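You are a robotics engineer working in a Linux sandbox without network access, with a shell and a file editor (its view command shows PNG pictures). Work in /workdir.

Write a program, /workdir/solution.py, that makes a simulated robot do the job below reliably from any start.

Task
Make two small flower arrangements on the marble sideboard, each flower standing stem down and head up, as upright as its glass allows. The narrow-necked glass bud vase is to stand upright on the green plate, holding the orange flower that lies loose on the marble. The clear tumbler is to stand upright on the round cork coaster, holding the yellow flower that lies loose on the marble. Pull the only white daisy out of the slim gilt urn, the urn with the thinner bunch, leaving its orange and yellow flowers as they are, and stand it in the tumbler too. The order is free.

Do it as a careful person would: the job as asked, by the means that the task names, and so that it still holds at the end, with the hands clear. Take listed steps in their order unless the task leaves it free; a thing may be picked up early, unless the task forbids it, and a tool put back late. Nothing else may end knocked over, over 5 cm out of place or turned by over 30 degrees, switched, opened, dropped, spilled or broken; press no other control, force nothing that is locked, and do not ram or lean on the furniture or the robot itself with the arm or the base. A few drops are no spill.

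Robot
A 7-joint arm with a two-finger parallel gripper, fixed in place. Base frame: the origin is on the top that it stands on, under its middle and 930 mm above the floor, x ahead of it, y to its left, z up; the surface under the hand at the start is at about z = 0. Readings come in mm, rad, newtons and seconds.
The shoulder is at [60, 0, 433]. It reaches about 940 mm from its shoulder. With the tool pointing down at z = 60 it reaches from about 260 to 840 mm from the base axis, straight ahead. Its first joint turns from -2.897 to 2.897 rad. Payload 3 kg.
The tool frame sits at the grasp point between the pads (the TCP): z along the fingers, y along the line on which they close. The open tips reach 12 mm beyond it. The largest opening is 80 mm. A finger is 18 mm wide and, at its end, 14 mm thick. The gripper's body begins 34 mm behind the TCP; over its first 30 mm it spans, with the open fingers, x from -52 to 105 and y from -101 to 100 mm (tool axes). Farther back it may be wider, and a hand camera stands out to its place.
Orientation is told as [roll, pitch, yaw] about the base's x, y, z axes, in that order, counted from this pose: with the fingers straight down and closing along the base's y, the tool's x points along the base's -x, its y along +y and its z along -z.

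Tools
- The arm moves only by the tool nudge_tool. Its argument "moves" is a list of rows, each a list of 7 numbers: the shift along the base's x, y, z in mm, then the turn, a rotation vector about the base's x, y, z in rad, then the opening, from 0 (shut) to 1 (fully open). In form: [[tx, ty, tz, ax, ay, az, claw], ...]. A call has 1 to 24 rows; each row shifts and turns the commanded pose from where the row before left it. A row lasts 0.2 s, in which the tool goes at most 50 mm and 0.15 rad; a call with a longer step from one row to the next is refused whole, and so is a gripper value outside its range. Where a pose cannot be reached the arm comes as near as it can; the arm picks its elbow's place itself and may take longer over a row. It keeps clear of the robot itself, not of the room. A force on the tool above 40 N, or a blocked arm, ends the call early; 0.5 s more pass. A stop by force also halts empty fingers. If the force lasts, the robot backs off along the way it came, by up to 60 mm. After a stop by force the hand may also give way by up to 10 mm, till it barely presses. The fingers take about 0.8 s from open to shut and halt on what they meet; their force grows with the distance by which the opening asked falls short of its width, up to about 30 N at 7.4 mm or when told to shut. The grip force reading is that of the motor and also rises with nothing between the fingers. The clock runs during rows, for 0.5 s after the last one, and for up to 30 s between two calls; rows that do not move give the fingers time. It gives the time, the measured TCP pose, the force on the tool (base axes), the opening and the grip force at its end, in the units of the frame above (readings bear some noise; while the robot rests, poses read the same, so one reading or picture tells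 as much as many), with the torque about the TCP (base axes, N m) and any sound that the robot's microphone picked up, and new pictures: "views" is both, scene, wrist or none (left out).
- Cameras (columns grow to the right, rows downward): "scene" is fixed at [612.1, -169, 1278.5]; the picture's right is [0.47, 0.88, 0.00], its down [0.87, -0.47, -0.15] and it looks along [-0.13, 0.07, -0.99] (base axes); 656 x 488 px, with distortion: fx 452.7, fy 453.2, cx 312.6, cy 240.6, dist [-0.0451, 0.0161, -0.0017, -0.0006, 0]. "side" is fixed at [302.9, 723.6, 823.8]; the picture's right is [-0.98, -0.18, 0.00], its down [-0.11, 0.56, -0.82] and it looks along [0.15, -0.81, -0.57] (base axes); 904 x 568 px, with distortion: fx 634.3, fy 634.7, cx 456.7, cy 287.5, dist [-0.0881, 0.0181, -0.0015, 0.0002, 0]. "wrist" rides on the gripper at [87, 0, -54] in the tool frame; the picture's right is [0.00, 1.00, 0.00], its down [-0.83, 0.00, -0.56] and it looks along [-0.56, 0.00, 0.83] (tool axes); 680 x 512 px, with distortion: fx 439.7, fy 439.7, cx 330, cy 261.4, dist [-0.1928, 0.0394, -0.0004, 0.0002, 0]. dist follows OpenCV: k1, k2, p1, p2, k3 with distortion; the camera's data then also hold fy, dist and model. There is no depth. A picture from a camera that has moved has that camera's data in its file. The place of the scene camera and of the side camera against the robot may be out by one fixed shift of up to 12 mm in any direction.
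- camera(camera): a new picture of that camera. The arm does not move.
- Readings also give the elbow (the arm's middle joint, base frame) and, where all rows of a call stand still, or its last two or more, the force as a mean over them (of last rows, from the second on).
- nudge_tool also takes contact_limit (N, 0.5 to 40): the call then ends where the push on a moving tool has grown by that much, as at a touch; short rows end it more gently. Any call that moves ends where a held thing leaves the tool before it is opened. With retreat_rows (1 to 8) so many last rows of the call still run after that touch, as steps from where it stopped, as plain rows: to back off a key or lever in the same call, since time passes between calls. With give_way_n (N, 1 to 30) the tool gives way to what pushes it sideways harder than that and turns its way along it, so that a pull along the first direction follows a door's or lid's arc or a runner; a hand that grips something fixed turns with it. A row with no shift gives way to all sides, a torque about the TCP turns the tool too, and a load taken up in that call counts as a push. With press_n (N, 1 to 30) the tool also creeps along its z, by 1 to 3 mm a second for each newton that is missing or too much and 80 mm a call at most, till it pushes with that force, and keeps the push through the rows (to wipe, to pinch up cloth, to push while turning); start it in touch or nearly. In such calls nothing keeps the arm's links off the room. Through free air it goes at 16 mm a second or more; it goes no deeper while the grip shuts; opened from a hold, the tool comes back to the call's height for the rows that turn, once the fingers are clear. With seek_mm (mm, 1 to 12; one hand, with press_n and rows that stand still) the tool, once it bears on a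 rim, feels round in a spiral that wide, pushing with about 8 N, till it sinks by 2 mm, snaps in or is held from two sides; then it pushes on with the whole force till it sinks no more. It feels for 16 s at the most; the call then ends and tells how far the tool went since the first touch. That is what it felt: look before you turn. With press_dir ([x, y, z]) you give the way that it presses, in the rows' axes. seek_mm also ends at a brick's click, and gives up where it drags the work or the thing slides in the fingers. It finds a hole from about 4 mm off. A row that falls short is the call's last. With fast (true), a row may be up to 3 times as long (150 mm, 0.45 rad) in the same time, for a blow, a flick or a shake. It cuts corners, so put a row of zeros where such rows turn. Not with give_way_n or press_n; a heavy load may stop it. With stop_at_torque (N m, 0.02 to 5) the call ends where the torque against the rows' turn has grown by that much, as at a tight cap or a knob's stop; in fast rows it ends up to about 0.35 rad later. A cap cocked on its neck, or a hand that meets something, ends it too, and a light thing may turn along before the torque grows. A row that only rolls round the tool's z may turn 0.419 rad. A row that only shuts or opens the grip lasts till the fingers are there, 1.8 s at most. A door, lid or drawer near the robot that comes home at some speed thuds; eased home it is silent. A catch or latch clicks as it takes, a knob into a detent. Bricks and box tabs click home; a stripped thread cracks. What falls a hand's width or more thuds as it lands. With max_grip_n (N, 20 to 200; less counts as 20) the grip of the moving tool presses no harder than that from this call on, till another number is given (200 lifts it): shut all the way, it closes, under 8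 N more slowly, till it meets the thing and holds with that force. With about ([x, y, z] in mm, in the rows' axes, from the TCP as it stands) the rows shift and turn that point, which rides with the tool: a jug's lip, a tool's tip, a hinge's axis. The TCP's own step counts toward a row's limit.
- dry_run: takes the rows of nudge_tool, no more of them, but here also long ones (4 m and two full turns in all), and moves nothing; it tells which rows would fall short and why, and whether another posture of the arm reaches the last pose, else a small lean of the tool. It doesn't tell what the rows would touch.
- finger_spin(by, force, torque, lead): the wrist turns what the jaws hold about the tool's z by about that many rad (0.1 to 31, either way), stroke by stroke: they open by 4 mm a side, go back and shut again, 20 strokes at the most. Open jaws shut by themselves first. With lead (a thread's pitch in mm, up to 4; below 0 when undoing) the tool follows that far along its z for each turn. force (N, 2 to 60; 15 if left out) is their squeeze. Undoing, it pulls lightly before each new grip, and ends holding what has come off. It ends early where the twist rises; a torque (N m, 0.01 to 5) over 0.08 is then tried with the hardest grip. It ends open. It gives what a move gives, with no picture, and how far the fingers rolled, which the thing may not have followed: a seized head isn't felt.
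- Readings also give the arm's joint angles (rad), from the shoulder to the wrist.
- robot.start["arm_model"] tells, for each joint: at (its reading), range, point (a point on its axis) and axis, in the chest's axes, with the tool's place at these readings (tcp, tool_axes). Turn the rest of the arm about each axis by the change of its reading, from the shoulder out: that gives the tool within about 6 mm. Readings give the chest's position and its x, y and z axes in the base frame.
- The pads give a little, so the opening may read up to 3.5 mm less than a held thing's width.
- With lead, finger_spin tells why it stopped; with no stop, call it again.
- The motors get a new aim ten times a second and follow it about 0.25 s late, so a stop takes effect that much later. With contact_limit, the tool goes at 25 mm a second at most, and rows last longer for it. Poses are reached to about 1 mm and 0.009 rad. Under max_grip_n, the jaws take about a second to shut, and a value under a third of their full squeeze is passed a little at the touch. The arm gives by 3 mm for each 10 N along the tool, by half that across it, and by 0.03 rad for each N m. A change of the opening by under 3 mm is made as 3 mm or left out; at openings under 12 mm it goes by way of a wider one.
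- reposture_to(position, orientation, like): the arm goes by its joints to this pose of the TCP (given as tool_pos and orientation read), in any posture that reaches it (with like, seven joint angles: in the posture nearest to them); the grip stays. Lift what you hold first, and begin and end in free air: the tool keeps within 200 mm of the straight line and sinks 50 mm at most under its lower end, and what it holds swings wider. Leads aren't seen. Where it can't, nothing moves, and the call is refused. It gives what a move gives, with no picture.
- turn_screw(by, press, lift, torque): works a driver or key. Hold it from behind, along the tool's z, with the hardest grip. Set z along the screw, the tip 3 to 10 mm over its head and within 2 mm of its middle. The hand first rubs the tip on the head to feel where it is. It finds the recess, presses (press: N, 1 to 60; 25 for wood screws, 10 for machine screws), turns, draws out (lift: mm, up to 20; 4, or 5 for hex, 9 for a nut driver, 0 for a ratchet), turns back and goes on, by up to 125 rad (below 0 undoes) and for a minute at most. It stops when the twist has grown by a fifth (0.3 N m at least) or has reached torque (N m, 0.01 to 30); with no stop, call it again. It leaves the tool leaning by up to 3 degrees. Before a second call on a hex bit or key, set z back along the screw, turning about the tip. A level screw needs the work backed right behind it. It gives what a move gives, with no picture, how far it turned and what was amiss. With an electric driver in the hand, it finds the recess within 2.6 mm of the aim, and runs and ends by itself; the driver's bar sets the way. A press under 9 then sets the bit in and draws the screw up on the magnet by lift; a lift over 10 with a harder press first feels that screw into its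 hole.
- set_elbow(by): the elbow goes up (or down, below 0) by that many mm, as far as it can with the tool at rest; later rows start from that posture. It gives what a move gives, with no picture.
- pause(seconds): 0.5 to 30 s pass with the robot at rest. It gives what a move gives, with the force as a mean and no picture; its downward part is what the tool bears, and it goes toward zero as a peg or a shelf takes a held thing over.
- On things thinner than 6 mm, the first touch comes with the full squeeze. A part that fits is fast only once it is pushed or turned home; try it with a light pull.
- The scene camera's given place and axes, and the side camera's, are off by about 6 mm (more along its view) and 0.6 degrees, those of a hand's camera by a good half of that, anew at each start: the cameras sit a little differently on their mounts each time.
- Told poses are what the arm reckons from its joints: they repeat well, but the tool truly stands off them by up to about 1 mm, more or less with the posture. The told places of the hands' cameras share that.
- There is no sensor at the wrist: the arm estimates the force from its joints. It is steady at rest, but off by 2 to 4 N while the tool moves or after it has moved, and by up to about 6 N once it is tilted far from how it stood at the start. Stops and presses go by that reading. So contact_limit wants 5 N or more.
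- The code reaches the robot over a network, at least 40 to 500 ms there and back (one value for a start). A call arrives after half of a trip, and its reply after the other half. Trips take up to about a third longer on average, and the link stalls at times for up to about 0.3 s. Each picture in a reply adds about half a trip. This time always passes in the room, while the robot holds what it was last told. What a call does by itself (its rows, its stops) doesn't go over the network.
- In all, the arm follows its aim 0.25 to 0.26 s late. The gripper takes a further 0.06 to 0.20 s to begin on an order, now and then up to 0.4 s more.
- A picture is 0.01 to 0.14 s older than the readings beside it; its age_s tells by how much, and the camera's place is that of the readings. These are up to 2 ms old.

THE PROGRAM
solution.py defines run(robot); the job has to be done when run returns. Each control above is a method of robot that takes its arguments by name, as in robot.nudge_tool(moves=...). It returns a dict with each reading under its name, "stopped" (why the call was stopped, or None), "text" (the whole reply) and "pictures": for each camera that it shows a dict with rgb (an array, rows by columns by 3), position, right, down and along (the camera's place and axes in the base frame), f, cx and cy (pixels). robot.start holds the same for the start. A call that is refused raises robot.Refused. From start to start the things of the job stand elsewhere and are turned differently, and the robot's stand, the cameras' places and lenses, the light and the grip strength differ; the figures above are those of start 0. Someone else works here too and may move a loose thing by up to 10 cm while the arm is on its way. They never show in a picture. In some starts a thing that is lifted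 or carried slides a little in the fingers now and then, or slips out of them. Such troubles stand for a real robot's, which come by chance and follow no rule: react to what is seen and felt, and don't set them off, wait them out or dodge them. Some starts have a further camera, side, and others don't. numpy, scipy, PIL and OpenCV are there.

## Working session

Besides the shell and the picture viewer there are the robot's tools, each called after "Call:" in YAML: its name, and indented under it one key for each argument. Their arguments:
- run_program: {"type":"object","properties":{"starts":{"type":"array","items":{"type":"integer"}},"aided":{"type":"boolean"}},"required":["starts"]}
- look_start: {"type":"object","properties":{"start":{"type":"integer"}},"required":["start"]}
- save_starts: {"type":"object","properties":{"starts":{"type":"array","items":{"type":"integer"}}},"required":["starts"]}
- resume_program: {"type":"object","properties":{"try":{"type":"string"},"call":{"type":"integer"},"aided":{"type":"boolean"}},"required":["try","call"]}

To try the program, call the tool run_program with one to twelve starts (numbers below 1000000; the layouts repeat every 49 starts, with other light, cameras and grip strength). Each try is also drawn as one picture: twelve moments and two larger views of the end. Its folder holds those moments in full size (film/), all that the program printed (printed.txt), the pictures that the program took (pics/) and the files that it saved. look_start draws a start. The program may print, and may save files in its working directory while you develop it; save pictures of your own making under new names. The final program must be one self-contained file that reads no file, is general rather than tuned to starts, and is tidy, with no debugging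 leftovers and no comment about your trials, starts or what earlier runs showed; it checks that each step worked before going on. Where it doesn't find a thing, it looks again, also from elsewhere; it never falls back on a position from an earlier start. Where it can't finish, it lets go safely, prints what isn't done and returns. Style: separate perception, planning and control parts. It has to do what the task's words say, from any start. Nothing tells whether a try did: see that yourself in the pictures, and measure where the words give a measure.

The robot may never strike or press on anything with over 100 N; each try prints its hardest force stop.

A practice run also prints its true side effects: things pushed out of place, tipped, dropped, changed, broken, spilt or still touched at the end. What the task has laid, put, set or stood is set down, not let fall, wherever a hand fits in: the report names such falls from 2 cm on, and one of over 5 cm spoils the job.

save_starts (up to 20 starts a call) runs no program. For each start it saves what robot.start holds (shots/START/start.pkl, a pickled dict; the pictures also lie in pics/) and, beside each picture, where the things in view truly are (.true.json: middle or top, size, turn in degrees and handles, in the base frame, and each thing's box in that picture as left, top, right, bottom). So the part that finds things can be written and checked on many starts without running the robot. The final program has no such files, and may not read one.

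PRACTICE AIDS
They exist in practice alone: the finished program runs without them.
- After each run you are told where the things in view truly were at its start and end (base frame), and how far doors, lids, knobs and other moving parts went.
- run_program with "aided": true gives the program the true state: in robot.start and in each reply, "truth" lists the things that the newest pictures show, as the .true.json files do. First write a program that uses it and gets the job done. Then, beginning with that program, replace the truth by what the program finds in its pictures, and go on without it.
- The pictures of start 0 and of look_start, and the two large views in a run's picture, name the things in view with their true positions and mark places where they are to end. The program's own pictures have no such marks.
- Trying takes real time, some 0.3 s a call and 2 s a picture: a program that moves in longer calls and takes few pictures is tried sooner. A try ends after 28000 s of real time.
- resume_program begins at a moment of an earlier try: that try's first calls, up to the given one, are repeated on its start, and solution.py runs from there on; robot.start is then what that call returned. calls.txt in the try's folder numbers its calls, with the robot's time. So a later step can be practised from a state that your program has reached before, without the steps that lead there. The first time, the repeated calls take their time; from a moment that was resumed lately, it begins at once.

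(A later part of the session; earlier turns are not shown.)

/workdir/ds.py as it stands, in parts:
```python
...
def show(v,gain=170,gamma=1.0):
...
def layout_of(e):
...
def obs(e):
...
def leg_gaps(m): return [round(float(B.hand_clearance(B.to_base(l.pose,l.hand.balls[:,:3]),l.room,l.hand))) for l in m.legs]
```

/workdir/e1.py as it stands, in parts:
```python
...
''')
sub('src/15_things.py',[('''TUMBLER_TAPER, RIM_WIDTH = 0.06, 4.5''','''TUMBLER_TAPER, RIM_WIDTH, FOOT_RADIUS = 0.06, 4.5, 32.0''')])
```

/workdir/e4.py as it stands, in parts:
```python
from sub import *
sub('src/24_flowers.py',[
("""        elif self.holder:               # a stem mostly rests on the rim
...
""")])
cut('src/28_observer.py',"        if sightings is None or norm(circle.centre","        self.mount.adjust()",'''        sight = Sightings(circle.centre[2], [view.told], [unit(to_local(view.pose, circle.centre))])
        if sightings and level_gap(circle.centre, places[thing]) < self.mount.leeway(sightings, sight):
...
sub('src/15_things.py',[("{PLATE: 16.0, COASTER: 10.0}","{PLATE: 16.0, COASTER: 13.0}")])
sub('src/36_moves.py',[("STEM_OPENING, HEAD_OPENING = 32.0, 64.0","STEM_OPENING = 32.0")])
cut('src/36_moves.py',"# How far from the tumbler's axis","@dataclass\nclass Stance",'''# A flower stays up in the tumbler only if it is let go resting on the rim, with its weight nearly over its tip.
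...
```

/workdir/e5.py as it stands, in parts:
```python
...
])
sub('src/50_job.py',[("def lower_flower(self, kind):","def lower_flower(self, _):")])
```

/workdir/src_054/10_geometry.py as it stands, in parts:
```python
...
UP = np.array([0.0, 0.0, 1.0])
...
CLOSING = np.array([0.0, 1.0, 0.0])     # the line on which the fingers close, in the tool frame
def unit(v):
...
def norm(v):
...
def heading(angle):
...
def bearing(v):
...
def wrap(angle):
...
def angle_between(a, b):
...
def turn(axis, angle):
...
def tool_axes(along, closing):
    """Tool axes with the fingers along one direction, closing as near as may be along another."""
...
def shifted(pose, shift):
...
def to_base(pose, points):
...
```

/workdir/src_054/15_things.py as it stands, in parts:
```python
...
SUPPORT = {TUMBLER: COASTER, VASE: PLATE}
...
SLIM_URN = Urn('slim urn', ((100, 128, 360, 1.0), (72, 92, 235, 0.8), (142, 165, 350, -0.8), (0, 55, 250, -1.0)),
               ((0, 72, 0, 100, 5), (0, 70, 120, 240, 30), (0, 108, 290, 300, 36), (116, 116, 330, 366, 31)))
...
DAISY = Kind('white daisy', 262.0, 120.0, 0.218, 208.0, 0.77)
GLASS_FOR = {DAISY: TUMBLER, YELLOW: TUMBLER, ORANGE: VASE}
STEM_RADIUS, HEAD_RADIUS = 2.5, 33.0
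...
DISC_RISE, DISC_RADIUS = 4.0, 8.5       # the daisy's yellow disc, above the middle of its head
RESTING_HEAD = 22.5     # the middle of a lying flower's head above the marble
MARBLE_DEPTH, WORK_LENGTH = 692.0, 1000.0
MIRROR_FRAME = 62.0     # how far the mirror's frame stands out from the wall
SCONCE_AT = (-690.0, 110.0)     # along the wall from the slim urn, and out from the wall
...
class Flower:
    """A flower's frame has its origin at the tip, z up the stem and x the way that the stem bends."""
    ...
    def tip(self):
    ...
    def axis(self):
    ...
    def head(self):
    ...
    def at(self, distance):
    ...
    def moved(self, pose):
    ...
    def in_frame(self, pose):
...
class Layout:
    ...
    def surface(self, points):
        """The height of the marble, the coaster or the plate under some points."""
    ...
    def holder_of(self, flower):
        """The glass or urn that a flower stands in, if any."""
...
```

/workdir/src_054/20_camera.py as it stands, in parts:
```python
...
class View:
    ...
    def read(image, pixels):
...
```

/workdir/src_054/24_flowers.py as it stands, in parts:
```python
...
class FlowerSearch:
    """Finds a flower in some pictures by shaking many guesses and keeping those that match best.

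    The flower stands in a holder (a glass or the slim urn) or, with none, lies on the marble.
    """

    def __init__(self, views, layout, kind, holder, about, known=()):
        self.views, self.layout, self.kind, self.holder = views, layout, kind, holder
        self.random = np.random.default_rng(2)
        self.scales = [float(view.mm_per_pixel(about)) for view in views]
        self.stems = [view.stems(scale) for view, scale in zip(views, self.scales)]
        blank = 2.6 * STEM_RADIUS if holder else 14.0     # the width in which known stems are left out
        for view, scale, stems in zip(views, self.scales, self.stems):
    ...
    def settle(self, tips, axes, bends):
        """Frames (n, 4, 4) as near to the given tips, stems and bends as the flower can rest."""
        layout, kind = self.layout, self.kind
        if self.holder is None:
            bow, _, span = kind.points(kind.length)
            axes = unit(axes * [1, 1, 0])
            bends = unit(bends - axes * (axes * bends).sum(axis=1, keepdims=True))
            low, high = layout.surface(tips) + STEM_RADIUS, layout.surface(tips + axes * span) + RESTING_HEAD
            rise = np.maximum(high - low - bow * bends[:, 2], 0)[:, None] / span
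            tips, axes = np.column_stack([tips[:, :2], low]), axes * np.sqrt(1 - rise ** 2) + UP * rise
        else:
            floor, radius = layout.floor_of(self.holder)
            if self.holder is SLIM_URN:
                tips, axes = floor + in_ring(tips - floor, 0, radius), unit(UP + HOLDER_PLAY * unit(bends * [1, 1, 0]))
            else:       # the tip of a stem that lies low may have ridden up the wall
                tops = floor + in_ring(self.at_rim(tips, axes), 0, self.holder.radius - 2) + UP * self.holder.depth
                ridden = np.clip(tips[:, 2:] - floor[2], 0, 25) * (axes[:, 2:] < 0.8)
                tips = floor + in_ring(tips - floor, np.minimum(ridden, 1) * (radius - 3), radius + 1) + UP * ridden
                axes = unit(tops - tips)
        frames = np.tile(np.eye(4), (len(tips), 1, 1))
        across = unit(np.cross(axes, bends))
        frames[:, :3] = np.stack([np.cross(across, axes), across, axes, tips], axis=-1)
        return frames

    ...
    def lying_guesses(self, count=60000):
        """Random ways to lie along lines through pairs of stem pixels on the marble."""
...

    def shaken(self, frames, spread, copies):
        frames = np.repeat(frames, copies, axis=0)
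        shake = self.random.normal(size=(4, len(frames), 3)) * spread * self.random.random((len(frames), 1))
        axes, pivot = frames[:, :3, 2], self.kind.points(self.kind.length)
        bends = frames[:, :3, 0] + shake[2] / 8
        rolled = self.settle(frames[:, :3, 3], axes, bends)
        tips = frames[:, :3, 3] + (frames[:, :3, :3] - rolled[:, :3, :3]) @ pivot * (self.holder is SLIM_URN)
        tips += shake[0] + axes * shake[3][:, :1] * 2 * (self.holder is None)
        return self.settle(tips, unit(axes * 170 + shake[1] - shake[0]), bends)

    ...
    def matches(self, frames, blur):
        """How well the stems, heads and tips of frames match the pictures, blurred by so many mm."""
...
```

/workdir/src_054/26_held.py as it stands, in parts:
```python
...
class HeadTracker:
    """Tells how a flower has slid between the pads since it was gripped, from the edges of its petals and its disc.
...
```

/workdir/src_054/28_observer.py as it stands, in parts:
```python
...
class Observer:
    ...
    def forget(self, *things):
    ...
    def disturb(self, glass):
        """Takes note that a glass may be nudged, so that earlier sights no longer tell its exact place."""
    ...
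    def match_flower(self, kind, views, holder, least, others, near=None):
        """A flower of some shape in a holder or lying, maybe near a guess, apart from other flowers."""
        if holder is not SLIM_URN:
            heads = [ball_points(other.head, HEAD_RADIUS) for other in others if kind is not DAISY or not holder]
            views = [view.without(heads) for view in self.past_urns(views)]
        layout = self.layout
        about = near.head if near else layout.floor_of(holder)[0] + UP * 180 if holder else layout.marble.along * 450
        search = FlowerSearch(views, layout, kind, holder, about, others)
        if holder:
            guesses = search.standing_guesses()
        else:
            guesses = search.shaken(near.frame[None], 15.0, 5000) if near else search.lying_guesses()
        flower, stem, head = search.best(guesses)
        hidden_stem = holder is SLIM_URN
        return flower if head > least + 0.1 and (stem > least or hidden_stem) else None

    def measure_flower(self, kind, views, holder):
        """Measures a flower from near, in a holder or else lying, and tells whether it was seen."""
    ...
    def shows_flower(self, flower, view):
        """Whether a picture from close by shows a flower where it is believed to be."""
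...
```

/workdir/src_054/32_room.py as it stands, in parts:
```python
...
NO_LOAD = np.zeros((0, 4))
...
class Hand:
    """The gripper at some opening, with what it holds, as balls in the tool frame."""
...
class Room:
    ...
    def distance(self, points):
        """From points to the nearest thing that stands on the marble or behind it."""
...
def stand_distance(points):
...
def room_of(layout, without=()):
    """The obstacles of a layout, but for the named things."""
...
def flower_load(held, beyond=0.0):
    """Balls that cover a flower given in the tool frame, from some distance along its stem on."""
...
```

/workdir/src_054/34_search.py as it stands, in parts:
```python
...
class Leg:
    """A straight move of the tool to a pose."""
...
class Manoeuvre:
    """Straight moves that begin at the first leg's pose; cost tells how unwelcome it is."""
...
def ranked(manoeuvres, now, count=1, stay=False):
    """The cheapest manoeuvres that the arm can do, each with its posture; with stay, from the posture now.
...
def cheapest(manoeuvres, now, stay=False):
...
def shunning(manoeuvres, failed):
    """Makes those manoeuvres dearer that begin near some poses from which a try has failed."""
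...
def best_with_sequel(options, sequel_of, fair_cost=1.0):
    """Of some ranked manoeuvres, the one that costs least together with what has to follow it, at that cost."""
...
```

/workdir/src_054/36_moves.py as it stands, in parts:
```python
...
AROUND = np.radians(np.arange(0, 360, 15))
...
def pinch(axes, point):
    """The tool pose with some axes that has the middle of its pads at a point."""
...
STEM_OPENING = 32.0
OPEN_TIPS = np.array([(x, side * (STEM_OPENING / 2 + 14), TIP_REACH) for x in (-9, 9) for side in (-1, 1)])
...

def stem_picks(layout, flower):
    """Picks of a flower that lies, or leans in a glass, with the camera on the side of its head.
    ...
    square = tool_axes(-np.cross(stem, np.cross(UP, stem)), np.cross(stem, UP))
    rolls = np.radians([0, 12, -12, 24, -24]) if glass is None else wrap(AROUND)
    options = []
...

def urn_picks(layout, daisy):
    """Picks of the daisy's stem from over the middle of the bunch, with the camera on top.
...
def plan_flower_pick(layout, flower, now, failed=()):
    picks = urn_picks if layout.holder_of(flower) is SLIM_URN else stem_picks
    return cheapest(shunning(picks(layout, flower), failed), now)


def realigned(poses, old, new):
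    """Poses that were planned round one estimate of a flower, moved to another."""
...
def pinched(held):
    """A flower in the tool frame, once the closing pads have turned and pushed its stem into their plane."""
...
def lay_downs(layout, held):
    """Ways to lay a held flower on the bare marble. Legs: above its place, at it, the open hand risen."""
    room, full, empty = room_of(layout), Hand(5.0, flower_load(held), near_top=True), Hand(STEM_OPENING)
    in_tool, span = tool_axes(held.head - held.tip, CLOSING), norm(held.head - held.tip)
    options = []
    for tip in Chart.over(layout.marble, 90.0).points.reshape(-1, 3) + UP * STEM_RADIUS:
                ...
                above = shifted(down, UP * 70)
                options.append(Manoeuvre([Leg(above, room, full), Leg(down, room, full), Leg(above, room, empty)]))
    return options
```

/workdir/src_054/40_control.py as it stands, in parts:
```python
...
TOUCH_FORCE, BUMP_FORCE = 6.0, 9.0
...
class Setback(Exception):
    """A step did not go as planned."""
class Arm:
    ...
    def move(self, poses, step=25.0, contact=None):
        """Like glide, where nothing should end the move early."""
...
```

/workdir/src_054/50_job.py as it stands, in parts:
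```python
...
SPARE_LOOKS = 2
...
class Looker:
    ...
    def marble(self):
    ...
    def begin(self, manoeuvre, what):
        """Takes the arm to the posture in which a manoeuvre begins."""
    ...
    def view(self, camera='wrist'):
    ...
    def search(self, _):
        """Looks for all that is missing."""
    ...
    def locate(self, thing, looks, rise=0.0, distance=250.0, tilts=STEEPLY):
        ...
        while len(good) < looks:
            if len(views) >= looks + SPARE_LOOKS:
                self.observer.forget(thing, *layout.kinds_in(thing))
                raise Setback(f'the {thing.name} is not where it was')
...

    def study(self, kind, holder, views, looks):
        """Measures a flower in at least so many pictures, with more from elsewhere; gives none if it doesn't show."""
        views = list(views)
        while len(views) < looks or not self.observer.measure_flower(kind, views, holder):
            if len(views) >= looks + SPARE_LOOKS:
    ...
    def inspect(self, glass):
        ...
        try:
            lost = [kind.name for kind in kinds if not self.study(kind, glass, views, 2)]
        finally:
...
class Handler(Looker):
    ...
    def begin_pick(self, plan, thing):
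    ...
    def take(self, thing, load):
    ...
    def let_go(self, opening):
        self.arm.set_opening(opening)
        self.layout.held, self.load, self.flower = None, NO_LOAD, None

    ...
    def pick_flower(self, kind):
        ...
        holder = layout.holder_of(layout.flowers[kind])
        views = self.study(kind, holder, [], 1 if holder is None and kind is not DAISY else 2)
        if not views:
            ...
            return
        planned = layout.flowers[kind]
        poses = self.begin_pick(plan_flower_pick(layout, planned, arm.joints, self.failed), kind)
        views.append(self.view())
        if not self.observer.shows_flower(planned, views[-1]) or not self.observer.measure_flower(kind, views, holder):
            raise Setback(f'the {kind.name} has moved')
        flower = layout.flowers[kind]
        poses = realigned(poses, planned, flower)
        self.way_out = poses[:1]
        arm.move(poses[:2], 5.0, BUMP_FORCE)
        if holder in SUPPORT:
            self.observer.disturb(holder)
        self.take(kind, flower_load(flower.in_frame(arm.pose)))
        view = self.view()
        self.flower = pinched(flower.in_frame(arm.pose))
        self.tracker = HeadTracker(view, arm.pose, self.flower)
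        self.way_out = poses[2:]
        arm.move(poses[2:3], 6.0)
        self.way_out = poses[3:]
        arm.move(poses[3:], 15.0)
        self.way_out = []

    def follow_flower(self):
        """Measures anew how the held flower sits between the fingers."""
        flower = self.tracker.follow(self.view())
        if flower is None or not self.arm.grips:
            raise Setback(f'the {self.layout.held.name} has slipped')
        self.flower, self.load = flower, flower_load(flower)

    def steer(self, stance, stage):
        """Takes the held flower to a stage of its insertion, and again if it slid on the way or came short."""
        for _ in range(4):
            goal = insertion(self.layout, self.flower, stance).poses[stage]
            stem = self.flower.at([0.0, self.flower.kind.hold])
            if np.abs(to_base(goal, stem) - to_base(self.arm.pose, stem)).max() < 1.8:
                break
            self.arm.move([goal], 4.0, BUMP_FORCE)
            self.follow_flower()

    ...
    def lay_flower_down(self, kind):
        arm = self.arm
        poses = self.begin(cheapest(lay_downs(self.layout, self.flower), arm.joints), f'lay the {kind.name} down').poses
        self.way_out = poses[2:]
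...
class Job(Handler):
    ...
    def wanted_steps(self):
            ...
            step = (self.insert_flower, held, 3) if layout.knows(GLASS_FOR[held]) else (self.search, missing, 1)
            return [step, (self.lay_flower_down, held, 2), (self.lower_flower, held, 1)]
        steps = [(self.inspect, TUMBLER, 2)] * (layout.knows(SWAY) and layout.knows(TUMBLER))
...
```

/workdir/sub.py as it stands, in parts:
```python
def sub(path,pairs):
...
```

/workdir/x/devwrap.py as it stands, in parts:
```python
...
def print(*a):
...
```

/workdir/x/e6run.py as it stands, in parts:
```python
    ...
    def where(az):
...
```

```bash
cd /workdir && python3 - <<'E'
from sub import sub
sub('src/15_things.py',[("""RESTING_HEAD = 22.5     # the middle of a lying flower's head above the marble
""","""RESTING_HEAD = 22.5     # the middle of a lying flower's head above the marble
UPENDED_HEAD, UPENDED_RISE = 16.0, (-0.72, -0.5)    # the same for one on its face, and the slope of its stem
""")])
sub('src/24_flowers.py',[("""    The flower stands in a holder (a glass or the slim urn) or, with none, lies on the marble.
""","""    The flower stands in a holder (a glass or the slim urn) or, with none, lies on the marble:
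    on its side, or upended on its face with the stem in the air.
"""),
("""            axes = unit(axes * [1, 1, 0])
            bends = unit(bends - axes * (axes * bends).sum(axis=1, keepdims=True))
            low, high = layout.surface(tips) + STEM_RADIUS, layout.surface(tips + axes * span) + RESTING_HEAD
            rise = np.maximum(high - low - bow * bends[:, 2], 0)[:, None] / span
            tips, axes = np.column_stack([tips[:, :2], low]), axes * np.sqrt(1 - rise ** 2) + UP * rise
""","""            upended, steep = axes[:, 2] < -0.3, np.clip(axes[:, 2], *UPENDED_RISE)
            bends = unit(bends - axes * (axes * bends).sum(axis=1, keepdims=True))
            low, ground = layout.surface(tips) + STEM_RADIUS, layout.surface(tips + axes * span) - bow * bends[:, 2]
            rise = np.where(upended, steep, np.maximum(ground + RESTING_HEAD - low, 0) / span)[:, None]
            tips = np.column_stack([tips[:, :2], np.where(upended, ground + UPENDED_HEAD - steep * span, low)])
            axes = unit(axes * [1, 1, 0]) * np.sqrt(1 - rise ** 2) + UP * rise
"""),
("""    def shaken(self, frames, spread, copies):
""","""    def upended(self, frames):
        \"\"\"Random ways to lie upended with the same heads.\"\"\"
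        ways, bends = unit(self.random.normal(size=(2, len(frames), 3)) * [1, 1, 0])
        axes = unit(ways - UP * 0.77)
        return self.settle(self.at(frames, self.kind.length) - axes * self.kind.length, axes, bends)

    def shaken(self, frames, spread, copies):
""")])
sub('src/28_observer.py',[("""if near else search.lying_guesses()
""","""if near else search.lying_guesses()
            guesses = np.concatenate([guesses, search.upended(guesses)]) if len(views) > 1 else guesses
""")])
sub('src/36_moves.py',[("rolls = np.radians([0, 12, -12, 24, -24]) if glass is None else wrap(AROUND)","rolls = np.radians(np.arange(-72, 73, 12)) if glass is None else wrap(AROUND)")])
sub('src/50_job.py',[("views = self.study(kind, holder, [], 1 if holder is None and kind is not DAISY else 2)","views = self.study(kind, holder, [])"),
("""    def study(self, kind, holder, views, looks):
        \"\"\"Measures a flower in at least so many pictures, with more from elsewhere; gives none if it doesn't show.\"\"\"""",
"""    def study(self, kind, holder, views):
        \"\"\"Measures a flower in two pictures, or more from elsewhere, and gives them; none if it doesn't show.\"\"\""""),
("while len(views) < looks or not self.observer.measure_flower","while len(views) < 2 or not self.observer.measure_flower"),
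("""            if len(views) >= looks + SPARE_LOOKS:
                self.observer.forget(kind,""","""            if len(views) >= 2 + SPARE_LOOKS:
                self.observer.forget(kind,"""),
("self.study(kind, glass, views, 2)","self.study(kind, glass, views)")])
E
grep -n "def unit" -A4 src/10_geometry.py; ./build.sh; cat > t60.py <<'E'
from ds import *
def tr(e,near):
    th=[t for t in e['things'] if 'spare' in t['name'] and t.get('tilt',0)>100]; return th[0]
for run,groups in (('runs/054_start132',[(47,48,49),(50,51),(52,53),(56,57),(58,59),(57,60)]),('runs/042_start113',None)):
    L=lg.read(run)
    if groups is None:
        idx=[i for i,e in enumerate(L) if any('spare' in t['name'] and (t.get('tilt') or 0)>100 for t in e['things'])]
        print([(i,L[i]['label']) for i in idx[:14]])
        groups=[tuple(idx[:3]),tuple(idx[3:5]),tuple(idx[5:7]),tuple(idx[7:9])]
    for g in groups:
        e=L[g[-1]]; o=obs(e); vs=[view(L[i],o.mount) for i in g]
        old=o.layout.flowers.pop(B.YELLOW,None)
        for near in ([None,old] if old is not None and old.axis[2]<.5 else [None]):
            t0=time.time(); f=o.match_flower(B.YELLOW,vs,None,0.1,list(o.layout.flowers.values()),near)
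            try: T=tr(L[g[0]],0)
            except IndexError: T=None
            if f is None: print(g,'none'); continue
            s=B.FlowerSearch(vs,o.layout,B.YELLOW,None,f.head)
            print(g,near is not None,'tilt',round(np.degrees(B.angle_between(f.axis,B.UP))),T and T['tilt'],'off',T and f.at(114.5)-T['centre'],s.matches(f.frame[None],.5)[:,0]*100,round(time.time()-t0,1))
            if f.axis[2]<-.3:
                o.layout.flowers[B.YELLOW]=f; p=B.plan_flower_pick(o.layout,f,e['joints']); print('    plan',p and (round(p.cost,1),leg_gaps(p))); del o.layout.flowers[B.YELLOW]
E
python3 t60.py
```

```text
10:def unit(v):
11-    v = np.asarray(v, float)
12-    return v / np.maximum(np.linalg.norm(v, axis=-1, keepdims=True), 1e-12)
13-
14-
(47, 48, 49) False tilt 129 130 off [-0.4  1.  -1.9] [57.3 44.  82.6 40.1] 0.7
    plan None
(50, 51) none
(52, 53) False tilt 131 130 off [-1.1 -0.5 -0.2] [87.  50.3 93.4 56.6] 0.6
    plan None
(56, 57) False tilt 130 130 off [-0.3 -0.4 -0.3] [95.6 54.4 97.2 73.9] 0.7
    plan None
(56, 57) True tilt 130 130 off [-0.5 -0.3 -0.4] [95.5 55.  98.7 73.6] 0.5
    plan None
(58, 59) False tilt 130 130 off [-0.6 -0.4 -0.3] [95.9 54.8 99.5 75.6] 0.7
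    plan None
(58, 59) True tilt 130 130 off [-0.7 -0.2 -0.4] [96.  54.7 99.3 74.4] 0.5
    plan None
(57, 60) False tilt 131 130 off [-0.5 -0.9  0.2] [94.8 53.2 98.9 71.5] 0.7
    plan None
(57, 60) True tilt 130 130 off [-0.7 -0.5 -0.2] [94.9 54.6 99.  73. ] 0.5
    plan None
[(47, '47 surveys<search'), (48, '48 surveys<search'), (49, '49 surveys<search'), (50, '50 look<surveys'), (51, '51 look<surveys'), (52, '52 look<surveys'), (53, '53 look<surveys'), (54, '54 look<locate'), (55, '55 look<locate'), (56, '56 look<study'), (57, '57 look<study'), (58, '58 look<study'), (59, '59 look<study'), (60, '60 look<study')]
(47, 48, 49) none
(50, 51) none
(52, 53) False tilt 85 125 off [  9.4 -26.9 -66.2] [60.1 26.6 66.6  7.2] 0.5
(54, 55) False tilt 126 125 off [ 0.7  0.9 -0.5] [75.4 61.  74.8 11.8] 0.6
    plan None
(54, 55) True tilt 125 125 off [ 0.7  1.1 -1. ] [75.5 60.  75.4 12.8] 0.4
    plan None
```

```bash
cd /workdir && grep -n "upper_axis" src/*.py | cut -c1-160; python3 - <<'E'
from sub import sub
s=open('src/36_moves.py').read()
a=s.index('def stem_picks'); b=s.index('def urn_picks')
new='''def stem_picks(layout, flower, holds, sides=(1,), draws=(0.0,)):
    """Picks of a flower that lies, or leans in a glass, at some distances from its tip.

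    On side 1 the camera is towards the head. A lying flower may be drawn back along its stem as it is lifted.
    Legs: before the stem, at it, and two by which the flower comes free of the marble or the glass.
    """
    glass = layout.holder_of(flower)
    room, hand = room_of(layout, [flower.kind]), Hand(STEM_OPENING, near_top=glass is None)
    pitches, rolls = np.radians([0, 10, -10, 20]), wrap(AROUND) if glass else np.radians(np.arange(-72, 73, 12))
    options = []
    for hold, side in product(holds, sides):
        stem = unit(flower.at(hold + 1) - flower.at(hold))
        square = tool_axes(-np.cross(stem, np.cross(UP, stem)), np.cross(stem, UP) * side)
        for pitch, roll, drawn in product(pitches, rolls, draws[:1] if glass else draws):
            axes = turn(stem, roll) @ turn(square[:, 1], -pitch) @ square
            grip = pinch(axes, flower.at(hold))
            tips = to_base(grip, OPEN_TIPS)
            raised = max((layout.surface(tips) + 2.0 - tips[:, 2]).max(), 0.0)
            if raised > 5.0:
                continue
            grip = shifted(grip, -axes[:, 2] * raised)
            full = Hand(5.0, NO_LOAD if glass else flower_load(flower.in_frame(grip)), near_top=True)
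            loose = shifted(grip, flower.axis * 22 + UP * 6 if glass else UP * 35 - heading(bearing(stem)) * drawn)
            free = shifted(loose, UP * (glass.depth if glass else 35))
            legs = [Leg(shifted(grip, -axes[:, 2] * 70), room, hand), Leg(grip, room, hand),
                    Leg(loose, room, hand), Leg(free, room, full)]
            cost = 12 * pitch ** 2 + (1 if glass else 8) * roll ** 2 + raised / 3 + drawn / 100
            options.append(Manoeuvre(legs, cost + np.sqrt((flower.kind.hold - hold) / 10)))
    return options


'''
open('src/36_moves.py','w').write(s[:a]+new+s[b:])
sub('src/36_moves.py',[("""    picks = urn_picks if layout.holder_of(flower) is SLIM_URN else stem_picks
    return cheapest(shunning(picks(layout, flower), failed), now)
""","""    \"\"\"The best pick from which a flower can go into its glass: just below its head, which the camera then sees.\"\"\"
    in_urn, holds = layout.holder_of(flower) is SLIM_URN, (flower.kind.hold, flower.kind.hold - 10)
    return cheapest(shunning(urn_picks(layout, flower) if in_urn else stem_picks(layout, flower, holds), failed), now)


def plan_flower_rescue(layout, flower, now, failed):
    \"\"\"The best pick of any sort, for a flower that has come to rest in a tight place.\"\"\"
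    picks = stem_picks(layout, flower, np.linspace(50.0, flower.kind.hold, 5), (1, -1), (0.0, 60.0))
    return cheapest(shunning(picks, failed), now)
"""),
("""    in_tool, span = tool_axes(held.head - held.tip, CLOSING), norm(held.head - held.tip)
""","""    in_tool, span = tool_axes(held.head - held.tip, CLOSING * np.sign(held.axis[0])), norm(held.head - held.tip)
"""),
("""                options.append(Manoeuvre([Leg(above, room, full), Leg(down, room, full), Leg(above, room, empty)]))
    return options
""","""                options.append(Manoeuvre([Leg(above, room, full), Leg(down, room, full), Leg(above, room, empty)]))
    return options


def plan_lay_down(layout, held, now):
    \"\"\"The best way to lay a held flower down where it can be picked up well.\"\"\"
    def pick(option):
        return plan_flower_pick(layout, held.moved(option.poses[1]), option.last_joints)
    return best_with_sequel(ranked(lay_downs(layout, held), now, 12), pick)
""")])
sub('src/50_job.py',[("""        planned = layout.flowers[kind]
        poses = self.begin_pick(plan_flower_pick(layout, planned, arm.joints, self.failed), kind)
        views.append(self.view())
        if not self.observer.shows_flower(planned, views[-1]) or not self.observer.measure_flower(kind, views, holder):
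            raise Setback(f'the {kind.name} has moved')
        flower = layout.flowers[kind]
        poses = realigned(poses, planned, flower)
        self.way_out = poses[:1]
        arm.move(poses[:2], 5.0, BUMP_FORCE)
        if holder in SUPPORT:
            self.observer.disturb(holder)
        self.take(kind, flower_load(flower.in_frame(arm.pose)))
        view = self.view()
        self.flower = pinched(flower.in_frame(arm.pose))
        self.tracker = HeadTracker(view, arm.pose, self.flower)
        self.way_out = poses[2:]
        arm.move(poses[2:3], 6.0)
        self.way_out = poses[3:]
        arm.move(poses[3:], 15.0)
        self.way_out = []
""","""        planned = layout.flowers[kind]
        pick = plan_flower_pick(layout, planned, arm.joints, self.failed)
        if pick is None and holder is not SLIM_URN:
            self.rescue_flower(planned)
            return
        poses = self.begin_pick(pick, kind)
        views.append(self.view())
        if not self.observer.shows_flower(planned, views[-1]) or not self.observer.measure_flower(kind, views, holder):
            raise Setback(f'the {kind.name} has moved')
        poses = realigned(poses, planned, layout.flowers[kind])
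        held, view = self.grip_stem(layout.flowers[kind], poses), self.view()
        self.flower = pinched(held)
        self.tracker = HeadTracker(view, arm.pose, self.flower)
        self.lift_flower(poses)

    def rescue_flower(self, flower):
        \"\"\"Takes a flower wherever the hand fits; so held, it has to be laid down and picked up anew.\"\"\"
        poses = self.begin_pick(plan_flower_rescue(self.layout, flower, self.arm.joints, self.failed), flower.kind)
        self.flower = self.grip_stem(flower, poses)
        self.lift_flower(poses)

    def grip_stem(self, flower, poses):
        \"\"\"Shuts the hand on a flower, and gives that in the tool frame.\"\"\"
        self.way_out = poses[:1]
        self.arm.move(poses[:2], 5.0, BUMP_FORCE)
        if (holder := self.layout.holder_of(flower)) in SUPPORT:
            self.observer.disturb(holder)
        held = flower.in_frame(self.arm.pose)
        self.take(flower.kind, flower_load(held))
        return held

    def lift_flower(self, poses):
        for stage, step in ((2, 6.0), (3, 15.0)):
            self.way_out = poses[stage:]
            self.arm.move(poses[2:3] if stage == 2 else poses[3:], step)
        self.way_out = []
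""".replace("""        for stage, step in ((2, 6.0), (3, 15.0)):
            self.way_out = poses[stage:]
            self.arm.move(poses[2:3] if stage == 2 else poses[3:], step)
""","""        self.way_out = poses[2:]
        self.arm.move(poses[2:3], 6.0)
        self.way_out = poses[3:]
        self.arm.move(poses[3:], 15.0)
""")),
("self.layout.held, self.load, self.flower = None, NO_LOAD, None","self.layout.held, self.load, self.flower, self.tracker = None, NO_LOAD, None, None"),
("self.begin(cheapest(lay_downs(self.layout, self.flower), arm.joints), f'lay the {kind.name} down').poses","self.begin(plan_lay_down(self.layout, self.flower, arm.joints), f'lay the {kind.name} down').poses"),
("            return [step, (self.lay_flower_down, held, 2), (self.lower_flower, held, 1)]","            return [step] * bool(self.tracker) + [(self.lay_flower_down, held, 2), (self.lower_flower, held, 1)]"),
])
E
./build.sh; sed -i 's/print(.    plan.,p and (round(p.cost,1),leg_gaps(p))); del/print("    plan",p and (round(p.cost,1),leg_gaps(p))); t0=time.time(); p=B.plan_flower_rescue(o.layout,f,e["joints"],[]); print("    rescue",p and (round(p.cost,1),leg_gaps(p),f.in_frame(p.poses[1]).tip),round(time.time()-t0,1)); del/' t60.py; python3 t60.py
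```

```text
src/15_things.py:96:    def upper_axis(self):
src/26_held.py:39:        dome = pose @ make_pose(tool_axes(held.upper_axis, CLOSING), held.at(held.kind.length - self.DOME_SUNK))
src/36_moves.py:218:    glass, stem = layout.holder_of(flower), flower.upper_axis
src/36_moves.py:254:            grip = pinch(tool_axes(along, np.cross(along, daisy.upper_axis)), daisy.at(DAISY_HOLD_IN_URN))
src/36_moves.py:270:    matrix, shift = turn_between(old.upper_axis, new.upper_axis), new.at(new.kind.hold) - hold
src/36_moves.py:276:    stem = held.upper_axis
(47, 48, 49) False tilt 129 130 off [-0.4  1.  -1.9] [57.3 44.  82.6 40.1] 0.8
    plan None
    rescue (np.float64(4.5), [33, 26, 36, 25], array([80.5,  0. ,  3. ])) 0.3
(50, 51) none
(52, 53) False tilt 131 130 off [-1.1 -0.5 -0.2] [87.  50.3 93.4 56.6] 0.7
    plan None
    rescue (np.float64(4.3), [34, 26, 38, 28], array([80.5,  0. ,  3. ])) 0.3
(56, 57) False tilt 130 130 off [-0.3 -0.4 -0.3] [95.6 54.4 97.2 73.9] 0.8
    plan None
    rescue (np.float64(4.3), [33, 26, 38, 27], array([80.5,  0. ,  3. ])) 0.3
(56, 57) True tilt 130 130 off [-0.5 -0.3 -0.4] [95.5 55.  98.7 73.6] 0.6
    plan None
    rescue (np.float64(4.2), [33, 26, 38, 27], array([80.5,  0. ,  3. ])) 0.3
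(58, 59) False tilt 130 130 off [-0.6 -0.4 -0.3] [95.9 54.8 99.5 75.6] 0.8
    plan None
    rescue (np.float64(4.3), [33, 26, 38, 28], array([80.5, -0. ,  3. ])) 0.3
(58, 59) True tilt 130 130 off [-0.7 -0.2 -0.4] [96.  54.7 99.3 74.4] 0.6
    plan None
    rescue (np.float64(4.3), [33, 26, 38, 27], array([80.5, -0. ,  3. ])) 0.3
(57, 60) False tilt 131 130 off [-0.5 -0.9  0.2] [94.8 53.2 98.9 71.5] 0.8
    plan None
    rescue (np.float64(4.2), [33, 26, 39, 28], array([80.5, -0. ,  3. ])) 0.3
(57, 60) True tilt 130 130 off [-0.7 -0.5 -0.2] [94.9 54.6 99.  73. ] 0.6
    plan None
    rescue (np.float64(4.2), [34, 26, 38, 28], array([80.5, -0. ,  3. ])) 0.3
[(47, '47 surveys<search'), (48, '48 surveys<search'), (49, '49 surveys<search'), (50, '50 look<surveys'), (51, '51 look<surveys'), (52, '52 look<surveys'), (53, '53 look<surveys'), (54, '54 look<locate'), (55, '55 look<locate'), (56, '56 look<study'), (57, '57 look<study'), (58, '58 look<study'), (59, '59 look<study'), (60, '60 look<study')]
(47, 48, 49) none
(50, 51) none
(52, 53) False tilt 85 125 off [  9.4 -26.9 -66.2] [60.1 26.6 66.6  7.2] 0.7
(54, 55) False tilt 126 125 off [ 0.7  0.9 -0.5] [75.4 61.  74.8 11.8] 0.9
    plan None
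    rescue None 0.4
(54, 55) True tilt 125 125 off [ 0.7  1.1 -1. ] [75.5 60.  75.4 12.8] 0.5
    plan None
    rescue None 0.4
```

```bash
cd /workdir && cat > t61.py <<'E'
from ds import *
import sys
rng=np.random.default_rng(int(sys.argv[1])); res=[]
runs=sorted(glob.glob('runs/054_start*'))+sorted(glob.glob('runs/053_start*'))
for n in range(60):
    L=lg.read(runs[rng.integers(len(runs))]); e=[e for e in L if e['label'].endswith('look<study')][-1]
    lay=layout_of(e); lay.places.pop(B.SWAY,None); kind=[B.YELLOW,B.ORANGE,B.DAISY][rng.integers(3)]; lay.flowers.pop(kind,None)
    room=B.room_of(lay)
    while True:
        c=lay.places[B.GLASS_FOR[kind]]*[1,1,0]+rng.normal(size=3)*[130,130,0]
        ax=B.heading(rng.random()*6.3); up=rng.random()<.25
        s=B.FlowerSearch([],lay,kind,None,c); ax=B.unit(ax-B.UP*.77*up)
        f=B.Flower(kind,s.settle((c-ax*110)[None],ax[None],rng.normal(size=(1,3))*[1,1,0])[0])
        hard=B.room_of(lay,[B.PLATE,B.COASTER])
        if lay.marble.holds([f.tip,f.head],15).all() and hard.distance(f.at(np.linspace(0,200,20))).min()>3 and hard.distance(f.head)>30 and B.stand_distance(f.at(np.linspace(0,222,9))).min()>20: break
    lay.flowers[kind]=f; t0=time.time()
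    p=B.plan_flower_pick(lay,f,e['joints']); r=d=None
    if p is None:
        r=B.plan_flower_rescue(lay,f,e['joints'],[])
        if r:
            del lay.flowers[kind]; d=B.plan_lay_down(lay,f.in_frame(r.poses[1]),r.last_joints)
        print(kind.name,up,f.tip,f.head,'reach',round(B.norm(f.at(110)-B.SHOULDER)),'rescue',r and round(r.cost,1),'lay',d and round(d.cost,1),round(time.time()-t0,1),flush=True)
    res.append((p is not None,d is not None))
print(np.sum(res,0),len(res))
E
python3 t61.py 1 > /tmp/a.txt & python3 t61.py 2 > /tmp/b.txt; wait; cat /tmp/a.txt /tmp/b.txt
```

```text
white daisy True [ 296.2 -477.3  173.8] [ 253.4 -680.1   16. ] reach 679 rescue 5.1 lay 4.6 0.7
orange flower False [ 342.6 -510.6    2.5] [ 311.1 -729.4   22.5] reach 795 rescue None lay None 0.3
white daisy True [ 649.9 -128.8  176.1] [ 852.9 -160.9   16. ] reach 762 rescue 7.8 lay 4.1 1.0
white daisy False [ 522.9 -694.2    2.5] [ 309.8 -545.8   22.5] reach 851 rescue None lay None 0.2
white daisy True [   3.4 -509.5  175. ] [ 180.1 -403.1   16. ] reach 558 rescue None lay None 0.7
yellow flower True [ 113.2 -458.9  151.4] [ 215.9 -601.6   16. ] reach 643 rescue 4.7 lay 2.0 0.7
yellow flower False [ 239.  -547.3    2.5] [  84.6 -705.6   22.5] reach 761 rescue None lay None 0.2
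white daisy False [ 346.7 -566.9    2.5] [ 475.3 -792.5   22.5] reach 855 rescue None lay None 0.1
white daisy True [ 341.7 -499.3  155. ] [ 127.  -450.2   16. ] reach 628 rescue 6.4 lay None 0.8
white daisy False [ 741.8 -639.1    2.5] [ 494.6 -718.6   22.5] reach 971 rescue None lay None 0.1
orange flower False [ 253.9 -455.5    2.5] [ 456.4 -366.7   22.5] reach 658 rescue 4.1 lay 1.3 0.4
white daisy False [ 423.9 -756.7    2.5] [ 248.9 -564.9   22.5] reach 852 rescue None lay None 0.3
orange flower True [ 602.5 -527.2  151.4] [ 600.2 -703.1   16. ] reach 890 rescue 12.7 lay 3.4 0.7
yellow flower True [ 192.1 -688.3  151.4] [ 312.8 -816.2   16. ] reach 851 rescue 5.9 lay 5.5 0.6
white daisy False [ 832.5 -288.6    2.5] [ 650.5 -103.4   22.5] reach 836 rescue None lay None 0.2
orange flower False [ 414.9 -195.3    2.5] [ 370.7 -411.9   22.5] reach 616 rescue 5.4 lay 1.3 0.5
yellow flower False [ 468.6 -459.7    2.5] [ 481.5 -680.5   22.5] reach 820 rescue None lay None 0.1
yellow flower False [ 354.8 -742.7    2.5] [ 301.7 -528.    22.5] reach 809 rescue 7.4 lay 3.5 0.7
orange flower False [ 677.1 -352.6    2.5] [ 668.9 -131.6   22.5] reach 782 rescue 4.3 lay 1.9 0.6
yellow flower False [ 601.  -681.8    2.5] [ 386.8 -736.9   22.5] reach 932 rescue None lay None 0.1
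white daisy False [  28.2 -654.     2.5] [ 136.9 -418.2   22.5] reach 693 rescue None lay None 0.2
orange flower True [ 431.9 -441.3  151.4] [ 503.1 -602.1   16. ] reach 748 rescue 3.2 lay 1.4 0.5
white daisy True [ 632.3 -220.4  203.5] [609.5 -30.   27.3] reach 657 rescue 10.1 lay 1.5 1.3
white daisy False [ 246.7 -767.5    2.5] [  55.3 -592.    22.5] reach 812 rescue None lay None 0.2
white daisy True [ 364.1 -596.7  185.1] [ 561.5 -579.9   16. ] reach 764 rescue 5.7 lay 3.3 0.8
yellow flower False [ 395.2 -696.     2.5] [ 243.5 -535.2   22.5] reach 790 rescue 8.8 lay 3.3 0.5
white daisy True [  56.2 -607.7  164.7] [ 259.6 -674.    16. ] reach 731 rescue 5.5 lay 3.7 0.6
white daisy False [ 394.2 -798.8    2.5] [ 473.5 -552.4   32.1] reach 899 rescue None lay None 0.2
yellow flower False [ 264.8 -715.2    2.5] [ 410.3 -881.7   22.5] reach 943 rescue None lay None 0.1
yellow flower False [ 572.9 -853.6    2.5] [ 355.1 -815.5   22.5] reach 1019 rescue None lay None 0.1
yellow flower False [ 266.9 -757.1    2.5] [  92.6 -621.1   22.5] reach 817 rescue None lay None 0.2
yellow flower False [ 163.2 -276.5    2.5] [ 359.9 -377.5   22.5] reach 569 rescue 3.1 lay 0.7 0.5
orange flower False [ 712.5 -781.6    2.5] [ 499.  -724.    22.5] reach 1021 rescue None lay None 0.2
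[27 15] 60
white daisy False [ 476.2 -701.2    2.5] [ 221.6 -751.9   22.5] reach 881 rescue None lay None 0.2
orange flower False [ 676.7 -549.3    9.2] [ 827.7 -711.5   22.5] reach 1024 rescue None lay None 0.1
yellow flower False [ 471.3 -754.6    2.5] [ 262.  -683.4   22.5] reach 888 rescue None lay None 0.1
orange flower False [ 488.7 -842.3    2.5] [ 463.2 -622.7   22.5] reach 942 rescue None lay None 0.1
yellow flower False [ 332.6 -781.1    2.5] [ 552.9 -761.6   22.5] reach 958 rescue None lay None 0.1
yellow flower False [ 204.1 -855.8    2.5] [ 297.4 -655.3   22.5] reach 886 rescue 5.4 lay 1.8 0.5
yellow flower False [ 348.1 -337.5    2.5] [ 426.2 -544.4   22.5] reach 691 rescue 5.4 lay 2.8 0.4
orange flower True [ 534.7 -520.8  151.4] [ 652.1 -651.9   16. ] reach 865 rescue 15.8 lay 4.6 0.7
yellow flower True [ 264.  -740.6  151.4] [ 437.8 -713.2   16. ] reach 857 rescue None lay None 0.4
white daisy False [ 200.6 -516.5    2.5] [ 292.3 -759.5   22.5] reach 769 rescue 8.5 lay 1.3 0.6
yellow flower True [ 708.7 -222.3  151.4] [ 879.  -178.3   16. ] reach 836 rescue 6.2 lay 3.1 0.6
white daisy True [ 371.8 -522.3  197.4] [ 200.9 -597.9   16. ] reach 679 rescue None lay None 0.9
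yellow flower False [ 877.  -172.3    2.5] [993.5  15.6  22.5] reach 974 rescue None lay None 0.1
white daisy False [ 285.3 -637.8    5.7] [ 391.8 -874.9   22.5] reach 890 rescue None lay None 0.1
white daisy False [ 530.7 -217.5    2.5] [ 782.4 -281.1   22.5] reach 757 rescue 7.9 lay 2.0 0.7
white daisy False [ 457.6 -512.7   16.3] [ 585.9 -739.3   22.5] reach 864 rescue 4.1 lay 4.4 0.7
orange flower False [715.7 -37.8  15.7] [937.5 -43.8  22.5] reach 871 rescue 4.3 lay 1.4 0.6
yellow flower False [ 437.2 -540.7    2.5] [ 299.7 -713.8   22.5] reach 815 rescue 6.6 lay 3.0 0.4
yellow flower False [ 482.9 -956.7    2.5] [ 414.4 -746.5   22.5] reach 1027 rescue None lay None 0.1
white daisy True [ 778.  -108.4  208.2] [723.5  69.9  26.3] reach 754 rescue 5.4 lay 1.9 0.9
orange flower False [ 530.8 -680.8    2.5] [ 363.3 -536.6   22.5] reach 836 rescue 3.8 lay 0.7 0.5
yellow flower True [ 132.5 -736.8  151.4] [ 280.3 -641.4   16. ] reach 786 rescue None lay None 0.6
orange flower False [ 418.8 -588.8    2.5] [ 279.3 -417.3   22.5] reach 717 rescue None lay None 0.2
orange flower False [ 401.9 -271.     2.5] [ 578.8 -403.7   22.5] reach 689 rescue None lay None 0.1
yellow flower True [ 577.1 -559.8  151.4] [ 413.6 -624.7   16. ] reach 814 rescue 2.5 lay 1.3 0.6
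orange flower False [744.    6.4   2.5] [ 815.5 -202.8   22.5] reach 839 rescue 6.8 lay 1.5 0.7
orange flower False [905.2 -32.5   2.5] [686.5 -27.6  40.2] reach 845 rescue None lay None 0.2
yellow flower True [ 229.8 -547.3  151.4] [ 124.  -687.8   16. ] reach 718 rescue None lay None 0.5
white daisy True [982.1 -48.7 180.4] [1052.3  140.7   16. ] reach 994 rescue None lay None 0.2
white daisy False [ 281.6 -455.4    2.5] [  27.5 -508.8   22.5] reach 658 rescue None lay None 0.2
white daisy False [845.7  72.9   2.5] [626.  -65.6  22.5] reach 818 rescue None lay None 0.1
white daisy False [ 197.9 -553.1    2.5] [ 162.2 -295.9   22.5] reach 627 rescue 11.1 lay 2.3 0.6
yellow flower False [ 136.3 -537.6    2.5] [ 239.1 -733.3   22.5] reach 772 rescue None lay None 0.2
orange flower False [ 771.9 -670.8    2.5] [ 564.9 -748.5   22.5] reach 1025 rescue None lay None 0.1
yellow flower False [ 484.8 -616.6    2.5] [ 705.1 -635.9   22.5] reach 924 rescue None lay None 0.2
white daisy False [ 453.6 -117.6    2.5] [ 534.8 -364.3   22.5] reach 647 rescue 5.8 lay 3.1 0.6
[24 15] 60
```

```bash
cd /workdir && python3 - <<'E'
from sub import sub
sub('src/36_moves.py',[("def stem_picks(layout, flower, holds, sides=(1,), draws=(0.0,)):","def stem_picks(layout, flower, holds, pitches, sides=(1,), draws=(0.0,)):"),
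("    pitches, rolls = np.radians([0, 10, -10, 20]), wrap(AROUND) if glass","    rolls = wrap(AROUND) if glass"),
("""    in_urn, holds = layout.holder_of(flower) is SLIM_URN, (flower.kind.hold, flower.kind.hold - 10)
    return cheapest(shunning(urn_picks(layout, flower) if in_urn else stem_picks(layout, flower, holds), failed), now)
""","""    holds, pitches = (flower.kind.hold, flower.kind.hold - 10), np.radians([0, 10, -10, 20])
    in_urn = layout.holder_of(flower) is SLIM_URN
    picks = urn_picks(layout, flower) if in_urn else stem_picks(layout, flower, holds, pitches)
    return cheapest(shunning(picks, failed), now)
"""),
("""    picks = stem_picks(layout, flower, np.linspace(50.0, flower.kind.hold, 5), (1, -1), (0.0, 60.0))
    return cheapest(shunning(picks, failed), now)
""","""    holds, pitches = np.linspace(30.0, flower.kind.hold, 7), np.radians(np.arange(-60, 61, 12))
    return cheapest(shunning(stem_picks(layout, flower, holds, pitches, (1, -1), (0.0, 60.0)), failed), now)
""")])
E
./build.sh; python3 t61.py 1 > /tmp/a.txt & python3 t61.py 2 > /tmp/b.txt; wait; cat /tmp/a.txt /tmp/b.txt | grep "None\|^\["
```

```text
orange flower False [ 342.6 -510.6    2.5] [ 311.1 -729.4   22.5] reach 795 rescue None lay None 0.6
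white daisy True [ 649.9 -128.8  176.1] [ 852.9 -160.9   16. ] reach 762 rescue 6.6 lay None 0.8
yellow flower False [ 239.  -547.3    2.5] [  84.6 -705.6   22.5] reach 761 rescue None lay None 0.4
white daisy False [ 346.7 -566.9    2.5] [ 475.3 -792.5   22.5] reach 855 rescue None lay None 0.4
white daisy True [ 341.7 -499.3  155. ] [ 127.  -450.2   16. ] reach 628 rescue 6.5 lay None 1.1
white daisy False [ 741.8 -639.1    2.5] [ 494.6 -718.6   22.5] reach 971 rescue None lay None 0.3
white daisy False [ 423.9 -756.7    2.5] [ 248.9 -564.9   22.5] reach 852 rescue None lay None 0.4
orange flower True [ 602.5 -527.2  151.4] [ 600.2 -703.1   16. ] reach 890 rescue 8.8 lay None 0.8
yellow flower True [ 192.1 -688.3  151.4] [ 312.8 -816.2   16. ] reach 851 rescue 6.4 lay None 0.8
yellow flower False [ 468.6 -459.7    2.5] [ 481.5 -680.5   22.5] reach 820 rescue None lay None 0.3
yellow flower False [ 601.  -681.8    2.5] [ 386.8 -736.9   22.5] reach 932 rescue None lay None 0.3
white daisy False [  28.2 -654.     2.5] [ 136.9 -418.2   22.5] reach 693 rescue None lay None 0.4
white daisy False [ 246.7 -767.5    2.5] [  55.3 -592.    22.5] reach 812 rescue None lay None 0.4
white daisy False [ 394.2 -798.8    2.5] [ 473.5 -552.4   32.1] reach 899 rescue None lay None 0.5
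yellow flower False [ 264.8 -715.2    2.5] [ 410.3 -881.7   22.5] reach 943 rescue None lay None 0.3
yellow flower False [ 572.9 -853.6    2.5] [ 355.1 -815.5   22.5] reach 1019 rescue None lay None 0.3
yellow flower False [ 266.9 -757.1    2.5] [  92.6 -621.1   22.5] reach 817 rescue None lay None 0.4
orange flower False [ 712.5 -781.6    2.5] [ 499.  -724.    22.5] reach 1021 rescue None lay None 0.3
[27 15] 60
white daisy False [ 476.2 -701.2    2.5] [ 221.6 -751.9   22.5] reach 881 rescue None lay None 0.5
orange flower False [ 676.7 -549.3    9.2] [ 827.7 -711.5   22.5] reach 1024 rescue None lay None 0.3
yellow flower False [ 471.3 -754.6    2.5] [ 262.  -683.4   22.5] reach 888 rescue None lay None 0.4
orange flower False [ 488.7 -842.3    2.5] [ 463.2 -622.7   22.5] reach 942 rescue None lay None 0.4
yellow flower False [ 332.6 -781.1    2.5] [ 552.9 -761.6   22.5] reach 958 rescue None lay None 0.3
orange flower True [ 534.7 -520.8  151.4] [ 652.1 -651.9   16. ] reach 865 rescue 7.3 lay None 0.8
yellow flower True [ 264.  -740.6  151.4] [ 437.8 -713.2   16. ] reach 857 rescue None lay None 1.5
white daisy True [ 371.8 -522.3  197.4] [ 200.9 -597.9   16. ] reach 679 rescue None lay None 2.1
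yellow flower False [ 877.  -172.3    2.5] [993.5  15.6  22.5] reach 974 rescue None lay None 0.3
white daisy False [ 285.3 -637.8    5.7] [ 391.8 -874.9   22.5] reach 890 rescue None lay None 0.4
yellow flower False [ 482.9 -956.7    2.5] [ 414.4 -746.5   22.5] reach 1027 rescue None lay None 0.3
yellow flower True [ 132.5 -736.8  151.4] [ 280.3 -641.4   16. ] reach 786 rescue None lay None 1.9
orange flower False [ 418.8 -588.8    2.5] [ 279.3 -417.3   22.5] reach 717 rescue None lay None 0.4
orange flower False [ 401.9 -271.     2.5] [ 578.8 -403.7   22.5] reach 689 rescue None lay None 0.3
orange flower False [905.2 -32.5   2.5] [686.5 -27.6  40.2] reach 845 rescue None lay None 0.4
yellow flower True [ 229.8 -547.3  151.4] [ 124.  -687.8   16. ] reach 718 rescue 8.0 lay None 1.0
white daisy True [982.1 -48.7 180.4] [1052.3  140.7   16. ] reach 994 rescue None lay None 0.8
yellow flower False [ 136.3 -537.6    2.5] [ 239.1 -733.3   22.5] reach 772 rescue None lay None 0.6
orange flower False [ 771.9 -670.8    2.5] [ 564.9 -748.5   22.5] reach 1025 rescue None lay None 0.4
[24 17] 60
```

```bash
cd /workdir && python3 - <<'E'
from sub import sub
s=open('src/36_moves.py').read()
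a=s.index('def plan_flower_rescue'); b=s.index('def realigned')
s=s[:a]+s[b:]
s=s.rstrip('\n')+'''


def plan_flower_rescue(layout, flower, now, failed):
    """The best pick of any sort from which a flower that rests in a tight place can be laid down elsewhere."""
    def lay_down(pick):
        return plan_lay_down(layout, flower.in_frame(pick.poses[1]), pick.last_joints)
    holds, pitches = np.linspace(50.0, flower.kind.hold, 6), np.radians(np.arange(-48, 49, 12))
    picks = stem_picks(layout, flower, holds, pitches, (1, -1), (0.0, 60.0))
    return best_with_sequel(ranked(shunning(picks, failed), now, 20), lay_down, 3.0)


'''
open('src/36_moves.py','w').write(s)
sub('src/36_moves.py',[("room, full, empty = room_of(layout), Hand(5.0, flower_load(held), near_top=True), Hand(STEM_OPENING)","room, full, empty = room_of(layout, [held.kind]), Hand(5.0, flower_load(held), near_top=True), Hand(STEM_OPENING)")])
E
./build.sh; python3 t61.py 1 > /tmp/a.txt & python3 t61.py 2 > /tmp/b.txt; wait; cat /tmp/a.txt /tmp/b.txt | grep -v "rescue None" | cut -c1-200 | awk '{print $1,$3,$(NF-6),$(NF-5),$(NF-3),$(NF-1),$NF}' 2>/dev/null | tr '\n' ';'; tail -qn1 /tmp/a.txt /tmp/b.txt
cat > x/rescue.py <<'E'


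# force the rescue path once for each lying marigold, with a chosen side
_plan=plan_flower_pick; _forced=Counter(); _picks=stem_picks
def plan_flower_pick(layout,flower,now,failed=()):
    if sys._getframe(1).f_code.co_name=='pick_flower' and flower.kind is not DAISY and not _forced[flower.kind]:
        _forced[flower.kind]+=1; return None
    return _plan(layout,flower,now,failed)
def stem_picks(layout,flower,holds,pitches,sides=(1,),draws=(0.0,)):
    if len(sides)>1:
        k=int(abs(flower.tip[0])*10)
        holds=holds[k%3:k%3+2]; sides=((1,),(-1,))[k//3%2]; draws=((0.,),(60.,))[k//6%2]; print('# rescue',holds,sides,draws)
    return _picks(layout,flower,holds,pitches,sides,draws)
E
./build.sh x/rescue.py
```

```text
white True reach 679 9.3 4.7 8.2;white True reach 762 11.1 3.0 2.4;white True reach 558 8.2 1.2 2.3;yellow True reach 643 6.7 2.1 1.6;white True reach 628 9.7 3.4 1.9;orange False reach 658 5.6 1.3 1.0;orange True reach 890 10.6 1.1 1.6;yellow True reach 851 10.3 3.4 1.9;white False reach 836 9.7 0.8 1.7;orange False reach 616 6.8 1.3 1.1;yellow False reach 809 10.0 2.8 1.0;orange False reach 782 6.6 2.2 1.6;orange True reach 748 5.5 2.7 1.5;white True reach 657 10.8 1.6 2.5;white True reach 764 8.8 3.3 3.5;yellow False reach 790 12.1 3.3 1.0;white True reach 731 8.5 2.3 1.8;yellow False reach 569 3.4 0.7 1.2;[27 18] 60
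[24 19] 60
```

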